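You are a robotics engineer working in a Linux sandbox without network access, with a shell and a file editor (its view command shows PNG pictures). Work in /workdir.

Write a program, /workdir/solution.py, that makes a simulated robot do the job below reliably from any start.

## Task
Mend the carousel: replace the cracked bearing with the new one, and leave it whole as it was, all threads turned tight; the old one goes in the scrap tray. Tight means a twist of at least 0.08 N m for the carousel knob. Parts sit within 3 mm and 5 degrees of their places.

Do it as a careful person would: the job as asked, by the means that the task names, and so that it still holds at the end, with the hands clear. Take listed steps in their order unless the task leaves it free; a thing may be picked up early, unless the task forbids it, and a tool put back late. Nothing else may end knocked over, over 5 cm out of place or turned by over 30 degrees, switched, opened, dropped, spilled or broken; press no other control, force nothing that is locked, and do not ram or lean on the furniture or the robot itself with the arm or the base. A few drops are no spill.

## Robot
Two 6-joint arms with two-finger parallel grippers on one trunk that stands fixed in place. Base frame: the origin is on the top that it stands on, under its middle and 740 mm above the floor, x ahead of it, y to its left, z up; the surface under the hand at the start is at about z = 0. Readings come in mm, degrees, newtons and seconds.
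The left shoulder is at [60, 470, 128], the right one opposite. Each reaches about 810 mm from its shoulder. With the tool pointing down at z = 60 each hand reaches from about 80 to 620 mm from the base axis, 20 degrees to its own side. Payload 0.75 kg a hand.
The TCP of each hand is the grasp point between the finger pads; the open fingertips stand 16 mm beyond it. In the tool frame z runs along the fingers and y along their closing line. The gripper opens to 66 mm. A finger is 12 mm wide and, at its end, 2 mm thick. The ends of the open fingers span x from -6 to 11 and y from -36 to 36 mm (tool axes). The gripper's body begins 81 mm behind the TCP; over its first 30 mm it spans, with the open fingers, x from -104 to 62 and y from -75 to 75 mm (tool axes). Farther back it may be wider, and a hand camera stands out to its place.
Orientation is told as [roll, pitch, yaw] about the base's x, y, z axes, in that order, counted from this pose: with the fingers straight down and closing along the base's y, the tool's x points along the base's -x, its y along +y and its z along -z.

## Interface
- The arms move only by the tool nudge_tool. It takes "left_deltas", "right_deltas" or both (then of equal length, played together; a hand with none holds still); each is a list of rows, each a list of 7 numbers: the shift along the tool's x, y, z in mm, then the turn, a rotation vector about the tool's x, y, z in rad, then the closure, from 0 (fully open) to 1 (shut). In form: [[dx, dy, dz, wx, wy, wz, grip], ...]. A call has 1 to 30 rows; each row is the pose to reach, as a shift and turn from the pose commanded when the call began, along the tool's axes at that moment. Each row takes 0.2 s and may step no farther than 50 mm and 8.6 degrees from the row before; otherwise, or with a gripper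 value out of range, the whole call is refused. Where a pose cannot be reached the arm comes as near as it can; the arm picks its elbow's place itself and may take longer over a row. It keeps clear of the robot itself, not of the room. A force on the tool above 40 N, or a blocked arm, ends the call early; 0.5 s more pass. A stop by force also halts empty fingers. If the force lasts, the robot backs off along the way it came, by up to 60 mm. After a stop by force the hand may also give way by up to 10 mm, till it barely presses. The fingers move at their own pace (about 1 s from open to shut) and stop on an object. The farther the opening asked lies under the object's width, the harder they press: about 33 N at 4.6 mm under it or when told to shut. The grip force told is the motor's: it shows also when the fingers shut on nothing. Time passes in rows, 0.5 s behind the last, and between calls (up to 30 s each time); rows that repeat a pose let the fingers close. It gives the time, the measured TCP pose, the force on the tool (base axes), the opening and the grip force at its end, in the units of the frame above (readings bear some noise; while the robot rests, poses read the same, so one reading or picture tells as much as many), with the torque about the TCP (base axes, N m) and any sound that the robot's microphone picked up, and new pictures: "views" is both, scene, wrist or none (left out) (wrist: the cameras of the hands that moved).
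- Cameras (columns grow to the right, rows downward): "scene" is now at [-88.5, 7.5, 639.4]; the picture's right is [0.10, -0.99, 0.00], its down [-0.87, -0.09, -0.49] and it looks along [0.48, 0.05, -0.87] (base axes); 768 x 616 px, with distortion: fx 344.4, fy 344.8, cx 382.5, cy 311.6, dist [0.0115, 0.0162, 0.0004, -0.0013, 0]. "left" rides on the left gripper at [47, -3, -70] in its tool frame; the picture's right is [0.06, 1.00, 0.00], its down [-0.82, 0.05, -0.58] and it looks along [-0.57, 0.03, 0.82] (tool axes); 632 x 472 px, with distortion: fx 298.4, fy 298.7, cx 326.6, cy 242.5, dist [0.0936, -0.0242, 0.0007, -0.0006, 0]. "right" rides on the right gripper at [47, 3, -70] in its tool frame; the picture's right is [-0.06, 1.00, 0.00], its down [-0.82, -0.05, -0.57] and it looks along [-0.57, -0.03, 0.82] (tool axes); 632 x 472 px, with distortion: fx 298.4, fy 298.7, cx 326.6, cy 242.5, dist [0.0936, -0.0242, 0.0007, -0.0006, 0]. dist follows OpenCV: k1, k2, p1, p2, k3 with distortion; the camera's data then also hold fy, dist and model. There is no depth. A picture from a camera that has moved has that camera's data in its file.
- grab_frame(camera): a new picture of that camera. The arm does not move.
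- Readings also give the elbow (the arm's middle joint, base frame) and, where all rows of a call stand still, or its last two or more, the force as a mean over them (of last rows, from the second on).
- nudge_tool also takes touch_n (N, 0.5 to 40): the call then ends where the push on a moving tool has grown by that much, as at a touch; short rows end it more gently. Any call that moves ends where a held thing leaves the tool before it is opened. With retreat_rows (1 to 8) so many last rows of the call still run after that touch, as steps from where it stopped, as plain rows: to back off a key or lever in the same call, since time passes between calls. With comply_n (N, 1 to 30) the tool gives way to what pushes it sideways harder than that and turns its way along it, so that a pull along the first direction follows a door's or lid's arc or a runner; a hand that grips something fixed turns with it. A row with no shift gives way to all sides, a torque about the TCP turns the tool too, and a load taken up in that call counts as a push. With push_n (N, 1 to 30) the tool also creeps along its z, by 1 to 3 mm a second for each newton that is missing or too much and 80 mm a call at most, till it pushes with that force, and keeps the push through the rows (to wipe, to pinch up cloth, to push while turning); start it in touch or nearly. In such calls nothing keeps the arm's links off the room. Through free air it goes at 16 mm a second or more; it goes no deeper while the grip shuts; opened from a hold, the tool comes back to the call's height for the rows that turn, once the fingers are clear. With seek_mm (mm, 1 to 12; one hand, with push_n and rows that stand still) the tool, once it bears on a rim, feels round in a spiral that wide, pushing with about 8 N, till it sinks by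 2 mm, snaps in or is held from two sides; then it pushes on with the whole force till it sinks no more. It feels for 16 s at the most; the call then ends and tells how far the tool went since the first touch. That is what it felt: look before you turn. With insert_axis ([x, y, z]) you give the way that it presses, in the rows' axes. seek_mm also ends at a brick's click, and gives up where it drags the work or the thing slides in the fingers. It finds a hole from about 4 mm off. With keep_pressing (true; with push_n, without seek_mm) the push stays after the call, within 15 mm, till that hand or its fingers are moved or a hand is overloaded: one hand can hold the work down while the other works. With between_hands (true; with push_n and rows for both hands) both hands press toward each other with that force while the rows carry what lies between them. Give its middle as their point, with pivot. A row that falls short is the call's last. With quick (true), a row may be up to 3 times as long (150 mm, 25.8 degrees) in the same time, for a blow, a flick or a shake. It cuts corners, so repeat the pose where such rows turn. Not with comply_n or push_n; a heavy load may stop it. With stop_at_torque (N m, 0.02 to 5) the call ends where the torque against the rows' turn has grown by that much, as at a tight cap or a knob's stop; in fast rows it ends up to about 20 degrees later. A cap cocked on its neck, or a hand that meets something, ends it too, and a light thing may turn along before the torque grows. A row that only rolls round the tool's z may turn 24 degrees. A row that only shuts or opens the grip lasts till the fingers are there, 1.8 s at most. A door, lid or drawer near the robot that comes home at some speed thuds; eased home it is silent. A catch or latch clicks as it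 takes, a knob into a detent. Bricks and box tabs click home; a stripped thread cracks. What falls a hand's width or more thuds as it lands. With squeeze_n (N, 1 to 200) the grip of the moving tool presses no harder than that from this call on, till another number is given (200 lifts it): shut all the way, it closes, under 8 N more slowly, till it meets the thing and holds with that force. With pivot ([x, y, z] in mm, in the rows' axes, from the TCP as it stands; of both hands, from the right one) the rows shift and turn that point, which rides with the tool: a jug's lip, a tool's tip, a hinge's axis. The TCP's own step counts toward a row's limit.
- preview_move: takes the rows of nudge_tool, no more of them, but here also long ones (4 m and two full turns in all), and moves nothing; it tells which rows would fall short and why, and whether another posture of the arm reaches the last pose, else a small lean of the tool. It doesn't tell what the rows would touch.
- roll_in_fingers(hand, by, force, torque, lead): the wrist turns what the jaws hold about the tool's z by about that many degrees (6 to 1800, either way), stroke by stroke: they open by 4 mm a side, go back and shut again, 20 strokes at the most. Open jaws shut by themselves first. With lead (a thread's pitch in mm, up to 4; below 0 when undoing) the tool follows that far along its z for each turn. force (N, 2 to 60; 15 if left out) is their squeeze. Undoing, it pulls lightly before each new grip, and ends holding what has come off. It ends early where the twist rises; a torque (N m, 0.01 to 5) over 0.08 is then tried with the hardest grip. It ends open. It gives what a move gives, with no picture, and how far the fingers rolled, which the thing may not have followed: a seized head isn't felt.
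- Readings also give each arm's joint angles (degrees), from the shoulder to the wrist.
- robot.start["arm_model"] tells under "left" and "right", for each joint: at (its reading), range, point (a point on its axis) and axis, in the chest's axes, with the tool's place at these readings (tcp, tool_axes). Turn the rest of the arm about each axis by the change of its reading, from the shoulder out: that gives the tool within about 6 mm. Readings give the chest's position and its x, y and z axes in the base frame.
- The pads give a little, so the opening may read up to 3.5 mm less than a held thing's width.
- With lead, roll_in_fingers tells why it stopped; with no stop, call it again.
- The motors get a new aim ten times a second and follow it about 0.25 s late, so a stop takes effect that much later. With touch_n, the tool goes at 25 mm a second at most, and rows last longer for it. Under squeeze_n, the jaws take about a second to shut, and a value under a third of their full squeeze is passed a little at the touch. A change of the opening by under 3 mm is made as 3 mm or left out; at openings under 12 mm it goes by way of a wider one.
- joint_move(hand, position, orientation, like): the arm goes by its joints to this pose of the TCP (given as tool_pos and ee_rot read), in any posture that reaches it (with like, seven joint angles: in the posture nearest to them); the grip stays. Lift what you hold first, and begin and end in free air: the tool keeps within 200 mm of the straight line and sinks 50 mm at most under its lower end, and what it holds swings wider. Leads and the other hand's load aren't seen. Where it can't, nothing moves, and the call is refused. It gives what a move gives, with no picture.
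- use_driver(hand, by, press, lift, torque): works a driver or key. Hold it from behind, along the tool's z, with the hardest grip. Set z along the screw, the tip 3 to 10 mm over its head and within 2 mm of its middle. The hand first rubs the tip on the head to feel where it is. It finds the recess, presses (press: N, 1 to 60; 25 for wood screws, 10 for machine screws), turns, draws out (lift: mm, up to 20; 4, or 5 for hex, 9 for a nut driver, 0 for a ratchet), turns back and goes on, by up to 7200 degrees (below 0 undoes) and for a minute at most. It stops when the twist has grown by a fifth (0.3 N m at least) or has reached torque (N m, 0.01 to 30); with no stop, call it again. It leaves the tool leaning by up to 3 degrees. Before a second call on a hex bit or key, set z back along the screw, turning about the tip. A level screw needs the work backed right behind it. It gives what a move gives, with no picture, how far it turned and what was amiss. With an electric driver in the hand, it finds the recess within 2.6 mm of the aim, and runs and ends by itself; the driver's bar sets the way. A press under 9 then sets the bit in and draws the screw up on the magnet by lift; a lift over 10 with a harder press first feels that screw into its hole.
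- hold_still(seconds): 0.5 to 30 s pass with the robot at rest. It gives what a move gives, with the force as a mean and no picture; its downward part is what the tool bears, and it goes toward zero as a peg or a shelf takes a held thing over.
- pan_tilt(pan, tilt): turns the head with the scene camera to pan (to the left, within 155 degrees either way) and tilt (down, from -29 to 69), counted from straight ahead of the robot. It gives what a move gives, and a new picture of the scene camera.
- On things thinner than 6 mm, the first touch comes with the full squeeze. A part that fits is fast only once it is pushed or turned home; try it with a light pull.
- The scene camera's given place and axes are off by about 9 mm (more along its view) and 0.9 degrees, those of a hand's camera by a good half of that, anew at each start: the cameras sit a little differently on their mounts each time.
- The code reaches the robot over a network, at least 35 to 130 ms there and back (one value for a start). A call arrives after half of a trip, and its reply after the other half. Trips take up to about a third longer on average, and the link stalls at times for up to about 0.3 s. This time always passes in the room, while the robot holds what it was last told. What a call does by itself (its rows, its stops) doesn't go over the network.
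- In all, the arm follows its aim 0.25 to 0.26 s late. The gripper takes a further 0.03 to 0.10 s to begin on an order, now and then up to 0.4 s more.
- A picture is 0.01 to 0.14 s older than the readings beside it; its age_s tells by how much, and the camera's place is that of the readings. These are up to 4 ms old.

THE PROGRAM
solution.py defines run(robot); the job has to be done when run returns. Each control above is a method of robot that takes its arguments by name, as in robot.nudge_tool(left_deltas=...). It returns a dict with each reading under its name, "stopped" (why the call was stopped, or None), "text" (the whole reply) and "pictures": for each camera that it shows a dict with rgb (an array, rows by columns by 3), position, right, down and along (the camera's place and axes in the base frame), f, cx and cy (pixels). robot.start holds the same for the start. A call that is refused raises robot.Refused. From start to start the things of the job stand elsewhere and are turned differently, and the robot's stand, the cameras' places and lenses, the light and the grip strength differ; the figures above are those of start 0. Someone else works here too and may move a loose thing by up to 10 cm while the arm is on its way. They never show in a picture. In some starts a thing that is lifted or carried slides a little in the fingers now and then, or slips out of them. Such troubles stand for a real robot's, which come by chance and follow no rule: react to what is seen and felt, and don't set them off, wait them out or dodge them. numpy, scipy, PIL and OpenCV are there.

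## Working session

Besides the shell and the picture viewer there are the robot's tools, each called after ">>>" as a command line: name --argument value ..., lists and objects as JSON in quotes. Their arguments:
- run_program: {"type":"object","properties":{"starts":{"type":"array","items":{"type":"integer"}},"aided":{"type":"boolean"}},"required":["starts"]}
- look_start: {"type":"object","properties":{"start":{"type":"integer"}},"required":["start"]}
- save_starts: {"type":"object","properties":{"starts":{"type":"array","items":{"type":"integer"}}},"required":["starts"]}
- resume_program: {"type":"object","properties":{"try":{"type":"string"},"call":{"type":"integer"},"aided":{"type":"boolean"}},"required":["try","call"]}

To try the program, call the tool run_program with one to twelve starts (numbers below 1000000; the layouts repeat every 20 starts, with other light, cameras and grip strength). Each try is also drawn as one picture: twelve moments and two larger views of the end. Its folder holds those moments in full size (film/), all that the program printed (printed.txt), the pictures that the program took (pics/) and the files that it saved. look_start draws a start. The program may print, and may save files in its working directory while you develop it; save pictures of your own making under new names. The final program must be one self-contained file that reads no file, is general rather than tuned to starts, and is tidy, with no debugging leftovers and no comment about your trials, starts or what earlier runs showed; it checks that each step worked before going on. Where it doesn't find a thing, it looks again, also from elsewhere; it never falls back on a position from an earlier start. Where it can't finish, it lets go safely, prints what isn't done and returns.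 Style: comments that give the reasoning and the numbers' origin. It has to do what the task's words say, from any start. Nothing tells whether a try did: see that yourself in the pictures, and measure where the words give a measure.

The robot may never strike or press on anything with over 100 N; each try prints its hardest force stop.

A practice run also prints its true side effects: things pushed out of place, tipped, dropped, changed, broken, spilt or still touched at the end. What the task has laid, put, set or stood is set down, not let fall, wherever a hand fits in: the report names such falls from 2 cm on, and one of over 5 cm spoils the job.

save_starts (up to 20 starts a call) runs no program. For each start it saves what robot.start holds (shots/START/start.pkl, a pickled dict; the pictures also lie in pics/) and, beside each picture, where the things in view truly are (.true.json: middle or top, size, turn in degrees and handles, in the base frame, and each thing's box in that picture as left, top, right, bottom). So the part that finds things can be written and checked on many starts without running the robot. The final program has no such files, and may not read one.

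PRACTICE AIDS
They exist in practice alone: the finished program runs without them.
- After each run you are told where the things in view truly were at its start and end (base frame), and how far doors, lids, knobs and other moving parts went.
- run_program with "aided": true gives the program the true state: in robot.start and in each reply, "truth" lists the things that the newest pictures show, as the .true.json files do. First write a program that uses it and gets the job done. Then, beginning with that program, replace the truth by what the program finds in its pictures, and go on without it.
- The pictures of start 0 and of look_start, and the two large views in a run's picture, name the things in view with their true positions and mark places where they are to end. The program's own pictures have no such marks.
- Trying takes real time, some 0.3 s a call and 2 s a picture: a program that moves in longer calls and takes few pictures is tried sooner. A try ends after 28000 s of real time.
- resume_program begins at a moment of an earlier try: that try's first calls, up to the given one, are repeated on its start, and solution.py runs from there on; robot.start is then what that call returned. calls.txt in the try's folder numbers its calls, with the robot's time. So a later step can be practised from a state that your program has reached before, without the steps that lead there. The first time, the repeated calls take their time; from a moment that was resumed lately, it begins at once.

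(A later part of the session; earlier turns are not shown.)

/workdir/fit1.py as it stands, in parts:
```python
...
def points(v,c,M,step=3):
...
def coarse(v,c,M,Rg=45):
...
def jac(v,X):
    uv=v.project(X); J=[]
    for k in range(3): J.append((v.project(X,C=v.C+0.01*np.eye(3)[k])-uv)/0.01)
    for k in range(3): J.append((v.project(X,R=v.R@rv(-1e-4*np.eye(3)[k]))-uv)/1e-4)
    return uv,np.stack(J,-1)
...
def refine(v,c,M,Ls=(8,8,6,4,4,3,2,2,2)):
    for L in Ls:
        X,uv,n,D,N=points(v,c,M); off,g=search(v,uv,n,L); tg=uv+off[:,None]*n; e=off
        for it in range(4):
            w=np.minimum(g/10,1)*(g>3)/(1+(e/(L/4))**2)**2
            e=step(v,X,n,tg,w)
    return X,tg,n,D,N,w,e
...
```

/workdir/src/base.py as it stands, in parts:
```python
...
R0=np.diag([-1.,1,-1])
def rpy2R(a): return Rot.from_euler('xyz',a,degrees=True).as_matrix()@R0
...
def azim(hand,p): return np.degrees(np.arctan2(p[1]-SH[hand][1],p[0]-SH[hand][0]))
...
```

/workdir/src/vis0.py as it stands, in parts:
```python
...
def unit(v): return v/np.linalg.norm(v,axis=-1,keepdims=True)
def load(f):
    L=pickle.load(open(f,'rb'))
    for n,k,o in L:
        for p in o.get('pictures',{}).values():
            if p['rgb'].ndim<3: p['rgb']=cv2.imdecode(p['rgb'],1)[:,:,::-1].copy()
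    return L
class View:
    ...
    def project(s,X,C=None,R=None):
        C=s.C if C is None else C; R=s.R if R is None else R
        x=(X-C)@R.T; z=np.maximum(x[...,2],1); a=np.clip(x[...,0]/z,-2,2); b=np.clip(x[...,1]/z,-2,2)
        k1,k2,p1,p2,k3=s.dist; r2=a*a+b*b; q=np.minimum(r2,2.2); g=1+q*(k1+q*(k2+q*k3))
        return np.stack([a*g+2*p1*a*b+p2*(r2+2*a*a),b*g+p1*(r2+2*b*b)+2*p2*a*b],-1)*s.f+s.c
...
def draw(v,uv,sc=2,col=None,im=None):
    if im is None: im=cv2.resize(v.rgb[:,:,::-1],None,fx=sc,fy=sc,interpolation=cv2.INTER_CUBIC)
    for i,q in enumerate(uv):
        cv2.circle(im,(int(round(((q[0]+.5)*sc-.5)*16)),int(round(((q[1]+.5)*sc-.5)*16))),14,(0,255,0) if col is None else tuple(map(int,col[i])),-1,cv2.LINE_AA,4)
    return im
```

View /workdir/v/a.png

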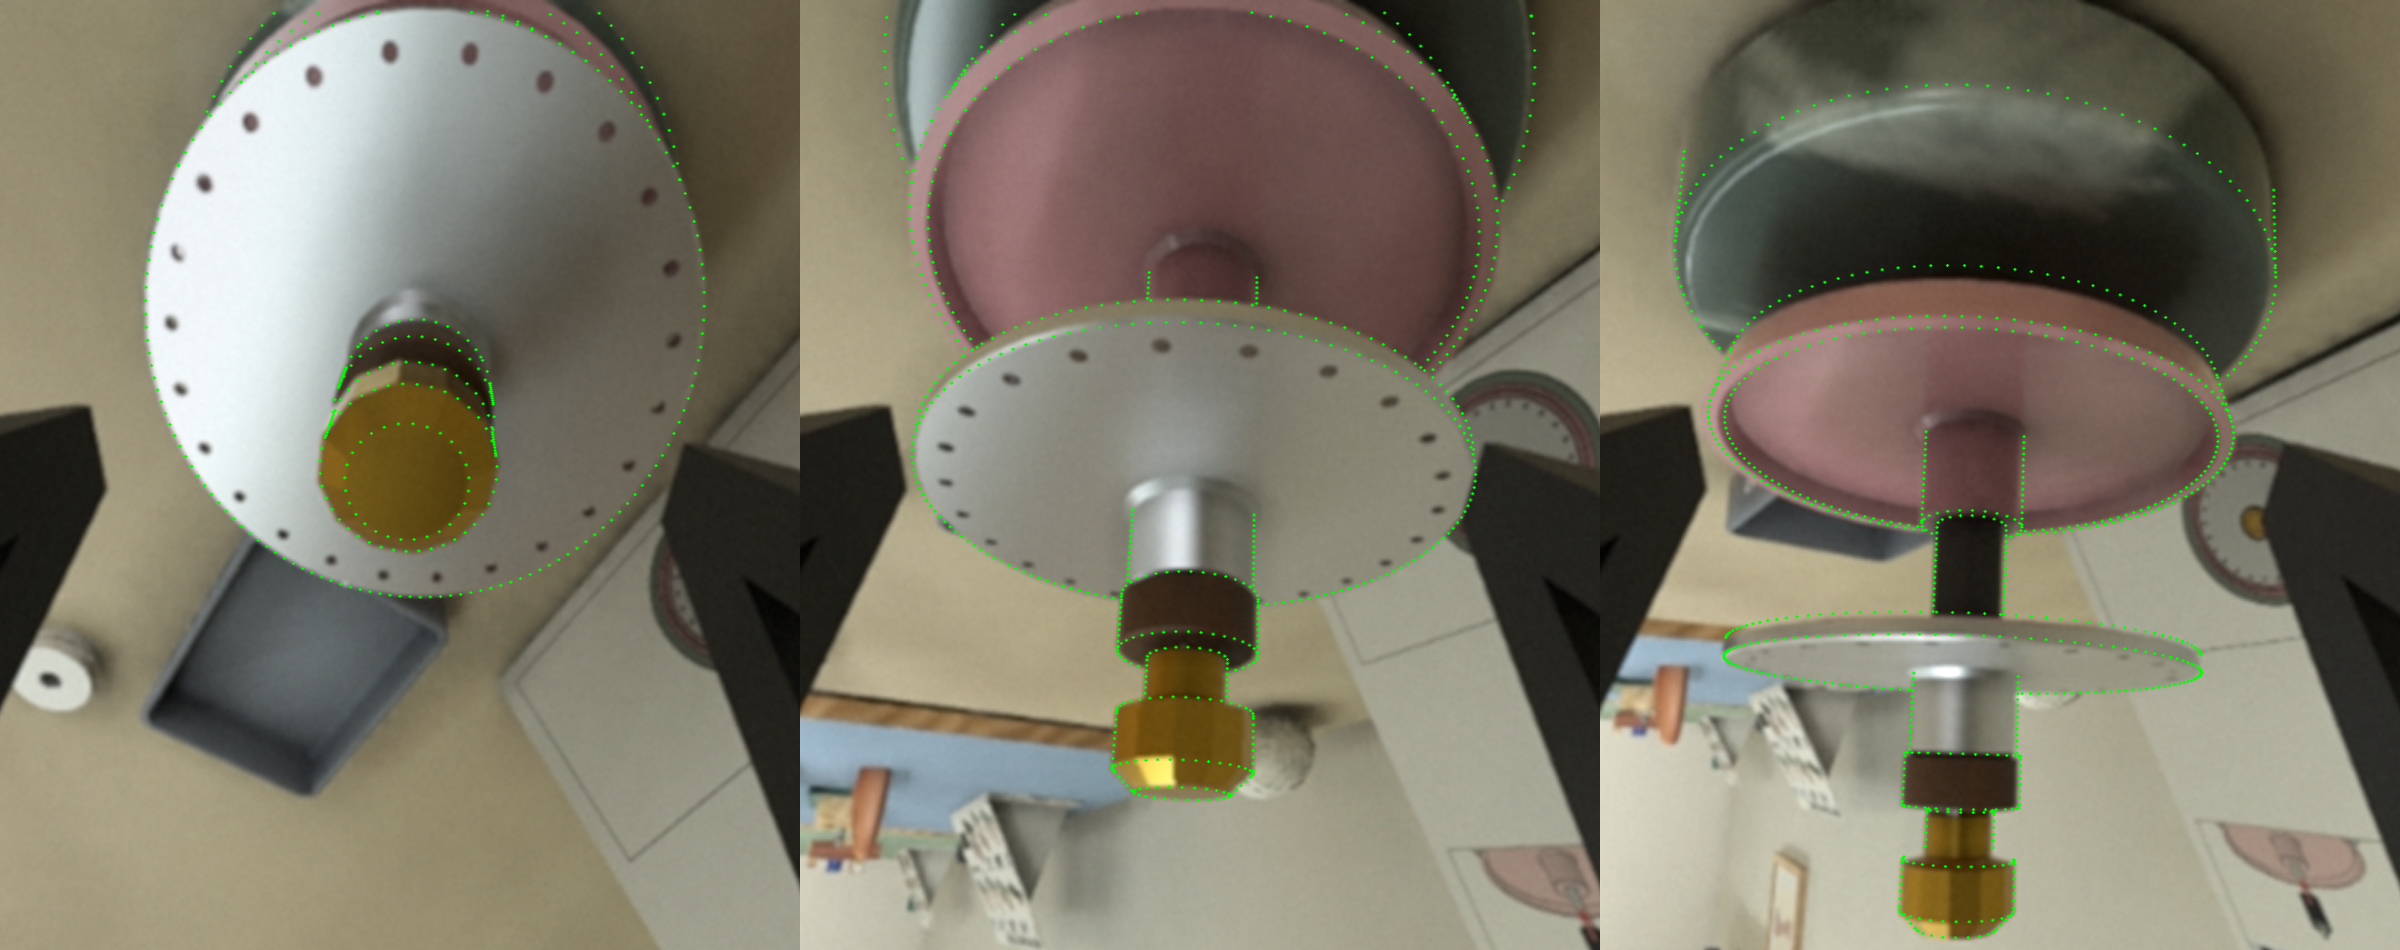

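```bash
cd /workdir; cat > ba.py <<'EOF'
from fit1 import *
def ba(views,mk,P,free,its=(4,3,3,2,2,2,2)):
    """views: list of (View,c,names); mk(P)->M"""
    for L in its:
        M=mk(P); H=np.eye(len(free))*0.5; b=np.zeros(len(free)); Ms=[mk(dict(P,**{f:P[f]+0.01})) for f in free]; res=[]
        for v,c,names in views:
            X,tg,n,D,N,w,e=refine(v,c,{k:M[k] for k in names},(L,L))
            def pos(M):
                Y=np.zeros_like(X)
                for nm in names:
                    prof,_,_,z=M[nm]; prof=np.array(prof,float); m=N==nm; k=D[m,0].astype(int); t=D[m,1:2]
                    rz=prof[k]*(1-t)+prof[np.minimum(k+1,len(prof)-1)]*t
                    Y[m]=c+(z+rz[:,1:2])*Z+rz[:,:1]*D[m,2:]
                return Y
            uv,J=jac(v,X); J=np.einsum('ni,nij->nj',n,J)
            Jp=np.stack([((v.project(pos(m))-uv)*n).sum(1)/0.01 for m in Ms],1)
            A=J.T@(J*w[:,None])+np.diag([1/15**2]*3+[1/0.08**2]*3); B=J.T@(Jp*w[:,None]); Ai=np.linalg.inv(A)
            H+=Jp.T@(Jp*w[:,None])-B.T@Ai@B; b+=Jp.T@(w*e); res.append(w.mean())
        d=np.linalg.solve(H,b)
        for f,x in zip(free,d): P[f]+=1.5*np.clip(x,-1,1)
        print(round(np.mean(res),3),{f:round(float(P[f]),2) for f in free})
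    return P
P=dict(br=74,bz=26,bz0=1,d0r=62,d0z=2,d1r=65,d1z=12,d2r=61.3,dh=13,sr=9,e0=0.3,e1=4,er=56.5,eh=13,cr=14,kn=8,k1=11,k2=22,kr=13.2,kt=9,br2=74.5)
def mk(P):
    g=lambda k:P[k]
    return {'base':([(0,0),(g('br2'),0),(g('br2'),g('bz')-2),(g('br'),g('bz')),(13,g('bz')),(13,32),(4,32),(4,158),(0,158)],[3],[1],0),
 'dish':([(4.5,0),(18,0),(g('d0r'),g('d0z')),(g('d1r'),g('d1z')),(g('d2r'),g('d1z')),(58,5),(g('dh'),4),(g('dh'),30),(4.5,30)],[2,3,4,7],[2,6],48),
 'spacer':([(4.5,0),(g('sr'),0),(g('sr'),34),(4.5,34)],[1],[1],78),
 'disc':([(4.5,0),(g('er'),g('e0')),(g('er'),g('e1')),(g('eh'),g('e1')),(g('eh'),24),(4.5,24)],[1,2],[3],112),
 'collar':([(4.5,0),(g('cr'),0),(g('cr'),12),(4.5,12)],[1,2],[1],136),
 'knob':([(4,0),(g('kn'),0),(g('kn'),9),(g('kr'),g('k1')),(g('kr'),g('k2')),(g('kt'),26),(0,26)],[1,3,4,5],[1,3,4],149)}
if __name__=='__main__':
    views=[]
    L=load('runs/003_start10/log.pkl'); c=np.array([250,50,0.])
    for n,k,o in L[5:17]: views.append((View(o['pictures']['left']),c,list(M)))
    L=load('runs/002_start7/log.pkl'); c=np.array([300,150,0.])
    for n,k,o in L[14:]:
        if 'right' in o['pictures']: views.append((View(o['pictures']['right']),c,list(M)))
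    for v,c,_ in views: coarse(v,c,M); refine(v,c,M)
    P=ba(views,mk,P,list(P),(4,4,3,3,3,2,2,2,2,2))
    for v,c,_ in views: print(np.round(v.C-v.C0,1),np.round(np.degrees(Rot.from_matrix(v.R.T@v.R0).as_rotvec()),1))
    ims=[draw(v,points(v,c,mk(P),5)[1],2.5)[:1120,440:1200] for v,c,_ in (views[4],views[6],views[-1])]
    cv2.imwrite('v/a.png',np.hstack(ims))
EOF
time python3 ba.py | tail -18
```

```text
0.442 {'br': 73.47, 'bz': 25.51, 'bz0': 1.0, 'd0r': 62.61, 'd0z': 3.23, 'd1r': 65.74, 'd1z': 12.63, 'd2r': 61.99, 'dh': 11.99, 'sr': 8.42, 'e0': 0.81, 'e1': 3.91, 'er': 56.16, 'eh': 12.92, 'cr': 13.5, 'kn': 7.57, 'k1': 11.77, 'k2': 22.05, 'kr': 13.1, 'kt': 8.71, 'br2': 74.02}
0.445 {'br': 73.47, 'bz': 25.47, 'bz0': 1.0, 'd0r': 62.63, 'd0z': 3.23, 'd1r': 65.76, 'd1z': 12.63, 'd2r': 62.0, 'dh': 11.99, 'sr': 8.42, 'e0': 0.81, 'e1': 3.91, 'er': 56.17, 'eh': 12.92, 'cr': 13.49, 'kn': 7.57, 'k1': 11.78, 'k2': 22.05, 'kr': 13.09, 'kt': 8.71, 'br2': 73.94}
0.446 {'br': 73.48, 'bz': 25.43, 'bz0': 1.0, 'd0r': 62.64, 'd0z': 3.22, 'd1r': 65.76, 'd1z': 12.62, 'd2r': 62.01, 'dh': 11.99, 'sr': 8.41, 'e0': 0.82, 'e1': 3.91, 'er': 56.18, 'eh': 12.91, 'cr': 13.48, 'kn': 7.56, 'k1': 11.78, 'k2': 22.05, 'kr': 13.09, 'kt': 8.71, 'br2': 73.89}
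0.447 {'br': 73.48, 'bz': 25.4, 'bz0': 1.0, 'd0r': 62.65, 'd0z': 3.21, 'd1r': 65.77, 'd1z': 12.62, 'd2r': 62.02, 'dh': 11.99, 'sr': 8.41, 'e0': 0.82, 'e1': 3.91, 'er': 56.18, 'eh': 12.91, 'cr': 13.48, 'kn': 7.56, 'k1': 11.79, 'k2': 22.05, 'kr': 13.09, 'kt': 8.71, 'br2': 73.83}
[ 2.9 -3.9 -2.2] [-1.1  2.8  0.1]
[ 4.5 -3.4 -2.2] [-1.1  3.1  0.2]
[ 2.9 -6.4  0.4] [-0.4  1.5 -0. ]
[ 5.1 -5.   2. ] [-0.1  0.6 -1.8]
[ 6.2 -6.4  3.1] [ 0.2  0.4 -1.3]
[ 3.6 -8.   4.3] [0.6 0.1 0. ]
[ 5.  -7.5  5.3] [ 0.9 -0.3  0.4]
[ 3.4 -7.9  5.4] [ 0.8 -0.2  0. ]
[ 4.7 -7.3  5. ] [ 0.7 -0.1  0.3]
[ 4.2 -7.6  5.3] [ 0.7 -0.2  0.2]
[ 6.8 -6.3  2.9] [ 0.2  0.4 -1.8]
[-0.3 -9.5  2.9] [0.2 0.4 1.4]
[-1.5 12.7 -3. ] [ 0.6 -2.1  0.8]
[ 1.5 13.7  0.1] [-0.2 -1.6  1.5]
real	0m7.968s
user	0m7.632s
sys	0m0.283s
```

View /workdir/v/a.png

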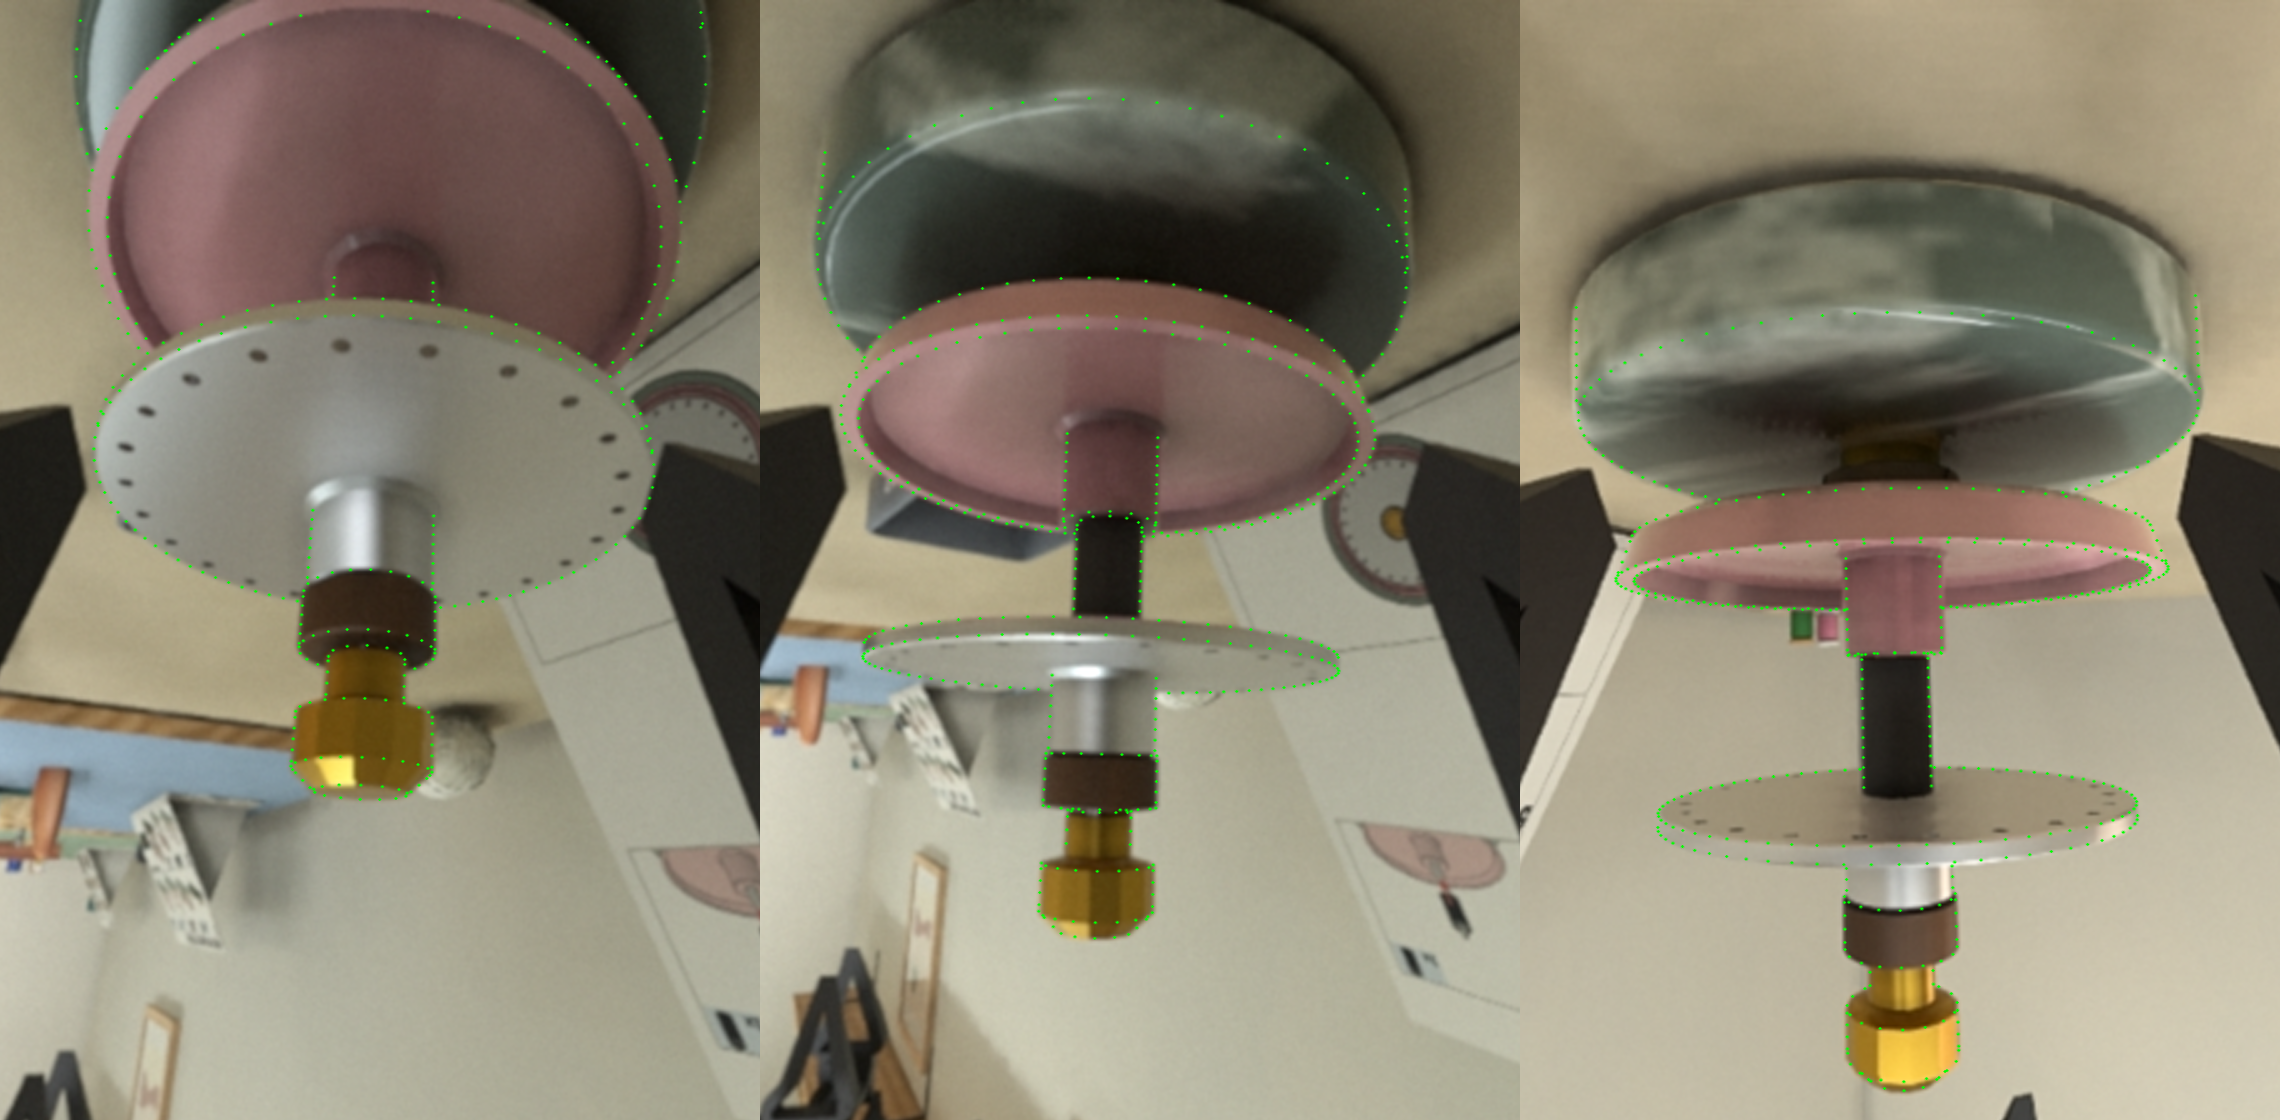

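```bash
cd /workdir; cat > fing1.py <<'EOF'
import sys; sys.path.insert(0,'src')
from vis0 import *
from base import *
def undist(v,uv):
    K=np.array([[v.f[0],0,v.c[0]],[0,v.f[1],v.c[1]],[0,0,1]])
    q=cv2.undistortPoints(np.asarray(uv,float).reshape(-1,1,2),K,v.dist).reshape(-1,2); return np.c_[q,np.ones(len(q))]
def lin(rgb): return (rgb/255.)**2.2
def corners(v):
    g=cv2.GaussianBlur(v.rgb.max(2),(0,0),1); out=[]
    Lg=lin(v.rgb.astype(np.float32)).mean(2)
    for side in (-1,1):
        # template: polygon outline A(top corner),B, outer dir, inner dir
        best=None
        A0=np.array([326+side*120,181.]); dB=np.array([-side*9,30.]); do=unit(np.array([side*1,0.30])); di=unit(np.array([side*0.47,1]))
        im=g.astype(np.float32); pts=[];nn=[]
        for a,d,ln in ((A0,do,70),(A0,unit(dB),30),(A0+dB,di,70)):
            n=np.array([d[1],-d[0]]); cen=A0+np.array([side*30,40]); n=n if (a-cen)@n>0 else -n
            for t in np.linspace(4,ln-3,12): pts.append(a+t*d); nn.append(n)
        pts=np.array(pts);nn=np.array(nn); S=0;Rg=40
        for p,n in zip(pts,nn):
            x,y=np.round(p+4*n).astype(int);x2,y2=np.round(p-4*n).astype(int)
            S=S+np.clip(np.log((im[y-Rg:y+Rg+1,x-Rg:x+Rg+1]+5)/(im[y2-Rg:y2+Rg+1,x2-Rg:x2+Rg+1]+5)),-.5,.7)
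        j=np.unravel_index(cv2.GaussianBlur(S,(0,0),1.5).argmax(),S.shape); pts=pts+[j[1]-Rg,j[0]-Rg]
        lines=[]
        for k in range(3):
            p=pts[k*12:k*12+12]; n=nn[k*12:k*12+12]; s=np.arange(-8,8.01,.25)
            P=map_coordinates(cv2.GaussianBlur(Lg,(0,0),0.8),[p[:,1:2]+s*n[:,1:2],p[:,:1]+s*n[:,:1]],order=3); gr=P[:,4:]-P[:,:-4]
            e=p+s[2:-2][gr.argmax(1)][:,None]*n; q=undist(v,e)[:,:2].astype(np.float32)
            l=cv2.fitLine(q*300,cv2.DIST_WELSCH,0.7,0.001,0.001).ravel(); lines.append(np.cross([l[2]/300,l[3]/300,1],[l[0],l[1],0]))
        a=np.cross(lines[0],lines[1]);b=np.cross(lines[1],lines[2]); out.append((a/a[2],b/b[2],lines))
    return out
if __name__=='__main__':
  ALL={}
  for h in ('left','right'):
    rows=[];LL=[]
    for i in range(20):
        s=pickle.load(open(f'shots/{i}/start.pkl','rb')); v=View(s['pictures'][h]); Rt=rpy2R(s[h+'_ee_rot']); pt=np.array(s[h+'_tool_pos'])
        Rc=v.R@Rt; Cc=Rt.T@(v.C-pt); (a1,b1,l1),(a2,b2,l2)=corners(v); r=[]
        for p,q in ((a1,a2),(b1,b2)):
            d1,d2=Rc.T@p,Rc.T@q
            t=np.linalg.lstsq(np.c_[-d1,d2],[0,66,0],rcond=None)[0]; r+=list(Cc+(t[0]*d1+t[1]*d2)/2)+[np.degrees(np.arctan2((d2*t[1]-d1*t[0])@unit(np.cross([0,1,0],d1+d2)),66))]
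        rows.append(r); LL.append([unit(Rc.T@l) for l in l1+l2])
    rows=np.array(rows); print(h,np.round(Cc,1),np.round(Rc,4).tolist()); print(np.round(rows[:8],1)); print('median',np.round(np.median(rows,0),2),'mean',np.round(rows.mean(0),2),'sd',np.round(rows.std(0),2))
EOF
python3 fing1.py; python3 -c "
import cv2,numpy as np
a=cv2.imread('shots/12/pics/000_right.png');b=cv2.imread('runs/003_start10/pics/070_left.png')
f=lambda a:cv2.resize(np.clip((a/255.)**0.55*255,0,255).astype('uint8'),None,fx=1.5,fy=1.5)
cv2.imwrite('v/a.png',np.hstack([f(a),f(b)]))"
```

```text
left [ 47.   -2.7 -69. ] [[0.0597, 0.9982, 0.0], [-0.816, 0.0488, -0.5759], [-0.5749, 0.0343, 0.8175]]
[[ 7.  -2.5 28.3  0.1 -3.4 -2.3 28.5 -0.2]
 [12.3  0.3 15.8 -0.4  1.8  0.3 16.2 -0.6]
 [ 9.7 -3.1 18.1 -0.1 -0.9 -3.  18.5 -0.2]
 [ 2.7 -1.5 24.1 -0.5 -8.  -1.4 24.2 -0.7]
 [ 5.4  3.  21.8  0.2 -5.3  2.9 21.4  0.7]
 [ 9.2 -1.3 27.5 -1.2 -1.5 -0.9 29.2 -2. ]
 [16.1  0.4 20.9 -1.5  4.8  0.6 21.2 -0.3]
 [16.4  2.5  7.3  0.1  5.8  2.6  7.5  0.3]]
median [12.46  0.45 17.53 -0.1   1.95  0.63 17.79 -0.16] mean [11.61  0.13 18.05 -0.35  0.84  0.26 18.29 -0.34] sd [3.92 3.   6.46 0.66 3.76 3.   6.6  0.86]
right [ 47.7   3.5 -69.3] [[-0.0598, 0.9982, 0.0001], [-0.8162, -0.0488, -0.5758], [-0.5747, -0.0345, 0.8176]]
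[[ -1.9   1.6  23.8  -0.2 -12.6   1.1  22.7   0.6]
 [ 10.9  -2.9  20.5  -0.1   0.4  -3.   20.7  -0.2]
 [ 14.7  -1.6  11.2   0.2   4.2  -1.7  11.3   0.1]
 [ 11.6  -0.6  19.8   0.4   1.   -0.6  19.9   0.2]
 [  6.2   1.5  16.1   0.8  -4.4   1.6  16.1   0.7]
 [ 13.   -1.8  11.4   0.2   2.4  -1.7  11.6   0. ]
 [ 15.8   1.4  18.3   0.7   5.3   1.4  18.4   0.4]
 [ 14.7  -0.9   8.7  -0.    4.3  -0.9   8.7  -0.1]]
median [11.8   0.21 18.09  0.03  1.21  0.08 18.19  0.08] mean [ 1.072e+01  1.000e-02  1.638e+01  9.000e-02  1.100e-01 -9.000e-02
  1.641e+01  7.000e-02] sd [5.22 2.07 4.62 0.34 5.34 2.08 4.51 0.43]
```

View /workdir/v/a.png

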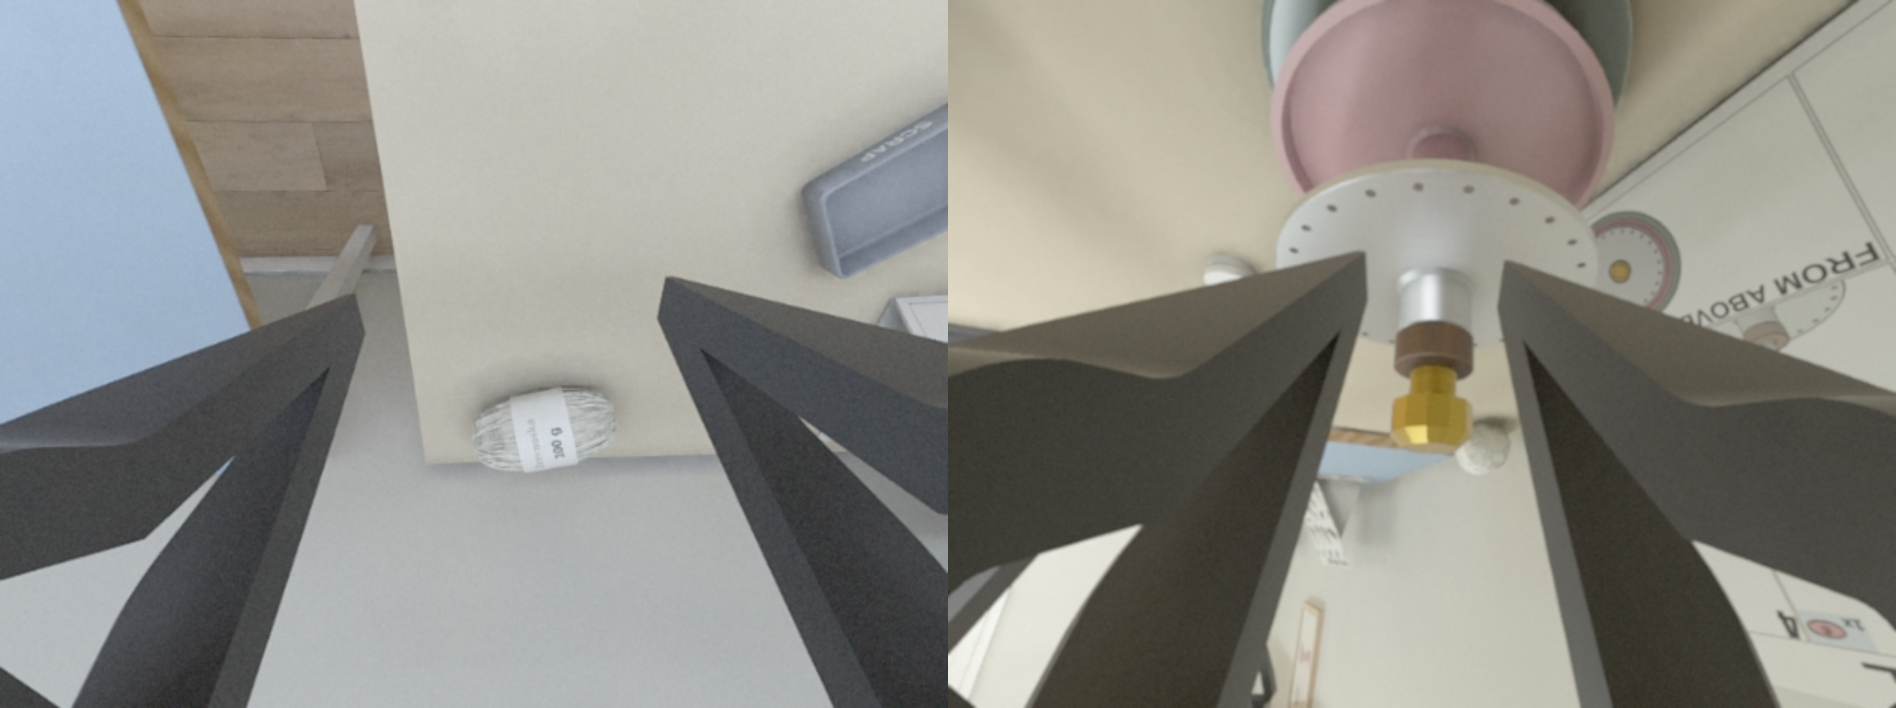

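```bash
cd /workdir; cat > an1.py <<'EOF'
from ba import *
P.update({'br': 73.48, 'bz': 25.4, 'bz0': 1.0, 'd0r': 62.65, 'd0z': 3.21, 'd1r': 65.77, 'd1z': 12.62, 'd2r': 62.02, 'dh': 11.99, 'sr': 8.41, 'e0': 0.82, 'e1': 3.91, 'er': 56.18, 'eh': 12.91, 'cr': 13.48, 'kn': 7.56, 'k1': 11.79, 'k2': 22.05, 'kr': 13.09, 'kt': 8.71, 'br2': 73.83})
M=mk(P)
if __name__=='__main__':
  L=load('runs/003_start10/log.pkl'); c=np.array([250,50,0.]); az=np.radians(azim('left',c)); u=np.array([np.cos(az),np.sin(az),0]); B=np.array([[-u[1],u[0],0],u,Z])
  for n,k,o in L[5:58]:
    v=View(o['pictures']['left']); coarse(v,c,M); refine(v,c,M)
    Q=v.R0.T@v.R; top=v.C0+Q@(c+158*Z-v.C); a=Q@Z
    print(np.round(B@(np.array(o['left_tool_pos'])-c),1),'app',np.round(B@(top-c-158*Z),1),np.round(np.degrees(B@a)[:2],2),o['left_joint angles'])
EOF
python3 an1.py
```

```text
[  0.8 -19.9 235.2] app [ 6.6 -4.4  2.6] [-3.06 -0.14] [65.6, 17.5, 0.0, 65.1, 0.0, 98.4, -0.1]
[  1.1  -3.1 206.5] app [ 3.7 -4.4  2.5] [-3.26 -0.27] [65.5, 21.2, 0.0, 65.1, 0.0, 95.4, -0.1]
[  0.7 -18.1 203.1] app [ 2.6 -6.5  0. ] [-1.59 -0.34] [65.6, 4.3, 0.0, 91.5, 0.0, 66.0, 0.1]
[  0.9 -50.2 189.7] app [ 1.9 -5.9 -1.9] [-0.53 -0.25] [65.6, -6.7, 0.0, 109.7, -0.3, 48.8, 0.2]
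[ -0.4 -71.3 161.2] app [ 0.3 -8.1 -2.1] [-0.31 -0.38] [65.6, -11.3, 0.0, 121.9, 0.1, 36.2, -0.2]
[   0.5 -101.2  142.8] app [-0.1 -8.6 -2.7] [ 0.15 -0.54] [65.7, -17.5, 0.0, 133.8, -0.5, 25.2, 0.4]
[   0.5 -112.   115.9] app [-2.6 -9.2 -3.1] [ 0.68 -0.69] [65.7, -17.9, 0.0, 142.9, -1.3, 11.0, 1.2]
[   0.4 -115.3  137.4] app [-0.  -8.5 -3.4] [ 0.54 -0.6 ] [65.8, -21.1, 0.0, 140.1, -1.2, 18.2, -8.2]
[  -0.7 -115.4  138. ] app [-2.2 -8.5 -3.2] [ 0.4 -0.6] [65.8, -21.2, 0.0, 140.1, -0.2, 18.4, 9.8]
[ 1.000e-01 -1.147e+02  1.386e+02] app [-1.3 -8.6 -3.3] [ 0.46 -0.59] [65.7, -21.2, 0.0, 140.0, -0.5, 18.2, 0.3]
[ -0.2 -74.7 171.1] app [ 1.2 -8.2 -1.9] [-0.31 -0.39] [65.7, -12.8, 0.0, 121.5, 0.1, 37.8, -0.1]
[ -0.3 -74.3 171. ] app [ 1.  -8.2 -1.9] [-0.31 -0.38] [65.6, -12.7, 0.0, 121.4, 0.3, 37.8, -0.5]
[  0.8 -74.3 171.2] app [ 1.  -8.2 -2. ] [-0.31 -0.32] [65.4, -12.7, 0.0, 121.4, 0.6, 37.8, -0.8]
[  1.9 -74.5 171.1] app [ 1.1 -8.1 -2. ] [-0.29 -0.35] [65.1, -12.7, 0.0, 121.3, 0.8, 37.8, -1.2]
[  4.3 -74.2 171.5] app [ 1.3 -8.2 -2.5] [-0.32 -0.28] [64.6, -12.7, 0.0, 121.3, 1.3, 37.9, -2.1]
[  4.7 -74.2 171.6] app [ 1.3 -8.3 -2.4] [-0.3  -0.33] [64.6, -12.7, 0.0, 121.3, 1.2, 37.9, -2.1]
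[  4.3 -74.1 171.7] app [ 1.2 -7.9 -2.2] [-0.31 -0.31] [64.8, -12.7, 0.0, 121.2, 0.8, 37.9, -1.5]
[  3.  -73.9 171.9] app [ 1.  -8.  -2.2] [-0.3  -0.34] [65.0, -12.7, 0.0, 121.2, 0.5, 37.9, -1.0]
[  2.  -73.8 171.7] app [ 1.  -8.1 -1.9] [-0.32 -0.37] [65.3, -12.6, 0.0, 121.2, 0.3, 37.9, -0.7]
[  0.9 -73.8 171.9] app [ 1.2 -8.1 -2. ] [-0.3  -0.37] [65.5, -12.6, 0.0, 121.2, 0.1, 37.9, -0.4]
[ -1.3 -73.5 171.9] app [ 0.8 -8.2 -1.9] [-0.28 -0.39] [65.9, -12.6, 0.0, 121.2, -0.2, 37.9, 0.3]
[ -2.1 -73.4 172. ] app [ 1.  -8.2 -1.7] [-0.3 -0.4] [66.1, -12.6, 0.0, 121.1, -0.4, 37.9, 0.7]
[ -4.3 -73.3 172. ] app [ 0.9 -8.3 -1.8] [-0.37 -0.45] [66.6, -12.6, 0.0, 121.1, -0.8, 37.9, 1.3]
[ -5.2 -73.2 172.1] app [ 0.9 -8.4 -1.8] [-0.32 -0.44] [66.6, -12.6, 0.0, 121.1, -0.5, 37.9, 1.0]
[ -1.5 -73.3 172.1] app [ 1.  -8.5 -2.1] [-0.31 -0.36] [65.8, -12.6, 0.0, 121.1, 0.1, 37.9, -0.1]
[ -1.4 -73.2 171.2] app [ 1.1 -8.4 -2. ] [-0.33 -0.37] [65.8, -12.4, 0.0, 121.1, 0.2, 37.9, -0.2]
[ -1.2 -71.9 170.7] app [ 0.9 -8.4 -1.8] [-0.33 -0.35] [65.8, -12.2, 0.0, 120.9, 0.2, 37.9, -0.2]
[ -1.  -70.4 169.9] app [ 0.7 -8.1 -1.8] [-0.37 -0.37] [65.8, -11.7, 0.0, 120.6, 0.2, 37.9, -0.2]
[ -1.2 -69.5 170.4] app [ 1.  -8.1 -1.9] [-0.34 -0.39] [65.8, -11.6, 0.0, 120.4, 0.2, 37.9, -0.2]
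[ -1.  -69.4 170.6] app [ 0.9 -8.  -2. ] [-0.32 -0.38] [65.7, -11.6, 0.0, 120.4, 0.2, 37.9, -0.3]
[ -0.9 -69.2 170.8] app [ 1. -8. -2.] [-0.32 -0.36] [65.7, -11.6, 0.0, 120.4, 0.2, 37.9, -0.3]
[ -0.9 -69.3 170.8] app [ 0.9 -8.  -2. ] [-0.34 -0.36] [65.7, -11.6, 0.0, 120.4, 0.2, 37.9, -0.3]
[ -0.9 -69.6 171.4] app [ 0.8 -8.4 -2. ] [-0.29 -0.39] [65.7, -11.8, 0.0, 120.4, 0.2, 37.9, -0.3]
[ -0.5 -70.9 171.6] app [ 0.8 -8.2 -2.1] [-0.28 -0.35] [65.7, -12.0, 0.0, 120.6, 0.2, 37.9, -0.3]
[ -0.8 -73.  172.2] app [ 1.1 -8.3 -2. ] [-0.28 -0.38] [65.7, -12.5, 0.0, 121.0, 0.2, 37.9, -0.3]
[ -0.9 -74.  171.6] app [ 1.2 -8.1 -2.1] [-0.3  -0.35] [65.7, -12.7, 0.0, 121.3, 0.2, 37.9, -0.3]
[ -0.8 -75.3 172.5] app [ 1.1 -8.3 -2. ] [-0.3  -0.37] [65.7, -13.0, 0.0, 121.4, 0.2, 38.0, -0.3]
[ -0.9 -75.5 172.4] app [ 1.2 -8.3 -2. ] [-0.29 -0.39] [65.7, -13.0, 0.0, 121.5, 0.2, 38.0, -0.3]
[ -0.6 -74.8 170.8] app [ 1.4 -8.2 -2. ] [-0.32 -0.41] [65.7, -12.7, 0.0, 121.4, 0.2, 38.0, -0.3]
[ -0.6 -74.5 171.9] app [ 1.1 -8.1 -2. ] [-0.32 -0.39] [65.7, -12.7, 0.0, 121.2, 0.2, 38.2, -0.3]
[ -0.7 -73.7 173.6] app [ 1.2 -8.4 -2.1] [-0.31 -0.38] [65.7, -12.7, 0.0, 120.8, 0.2, 38.4, -0.3]
[ -0.6 -74.3 173.4] app [ 1.5 -8.2 -1.9] [-0.32 -0.37] [65.7, -12.7, 0.0, 120.8, 0.2, 38.7, -0.3]
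[ -0.5 -73.6 174.8] app [ 1.5 -8.3 -1.9] [-0.32 -0.39] [65.7, -12.7, 0.0, 120.5, 0.2, 39.0, -0.3]
[ -0.5 -73.4 175.1] app [ 1.5 -8.2 -1.9] [-0.31 -0.39] [65.7, -12.7, 0.0, 120.5, 0.2, 39.0, -0.3]
[ -0.5 -72.7 175.9] app [ 1.1 -8.4 -2. ] [-0.29 -0.37] [65.7, -12.7, 0.0, 120.4, 0.2, 38.7, -0.3]
[ -0.5 -71.8 176.1] app [ 1.  -8.3 -2.1] [-0.26 -0.39] [65.7, -12.7, 0.0, 120.5, 0.2, 38.4, -0.3]
[ -0.4 -71.2 176.3] app [ 0.9 -8.2 -2. ] [-0.26 -0.43] [65.7, -12.7, 0.0, 120.5, 0.2, 38.1, -0.3]
[ -0.7 -71.5 175.4] app [ 1.1 -8.3 -2. ] [-0.23 -0.42] [65.7, -12.7, 0.0, 120.7, 0.2, 37.9, -0.3]
[ -0.5 -70.8 174.5] app [ 0.8 -8.2 -2.1] [-0.25 -0.39] [65.6, -12.5, 0.0, 120.8, 0.2, 37.5, -0.3]
[ -0.4 -71.3 173.1] app [ 0.8 -8.  -2.2] [-0.26 -0.36] [65.6, -12.5, 0.0, 121.1, 0.2, 37.2, -0.3]
[ -0.3 -70.7 171.9] app [ 0.7 -8.1 -2. ] [-0.25 -0.4 ] [65.6, -12.3, 0.0, 121.2, 0.2, 37.0, -0.3]
[ -0.2 -71.6 170.9] app [ 1.  -8.2 -2. ] [-0.27 -0.37] [65.6, -12.3, 0.0, 121.2, 0.2, 37.3, -0.3]
[ -0.5 -73.2 170. ] app [ 1.1 -8.2 -2.1] [-0.32 -0.38] [65.6, -12.3, 0.0, 121.2, 0.2, 37.9, -0.3]
```

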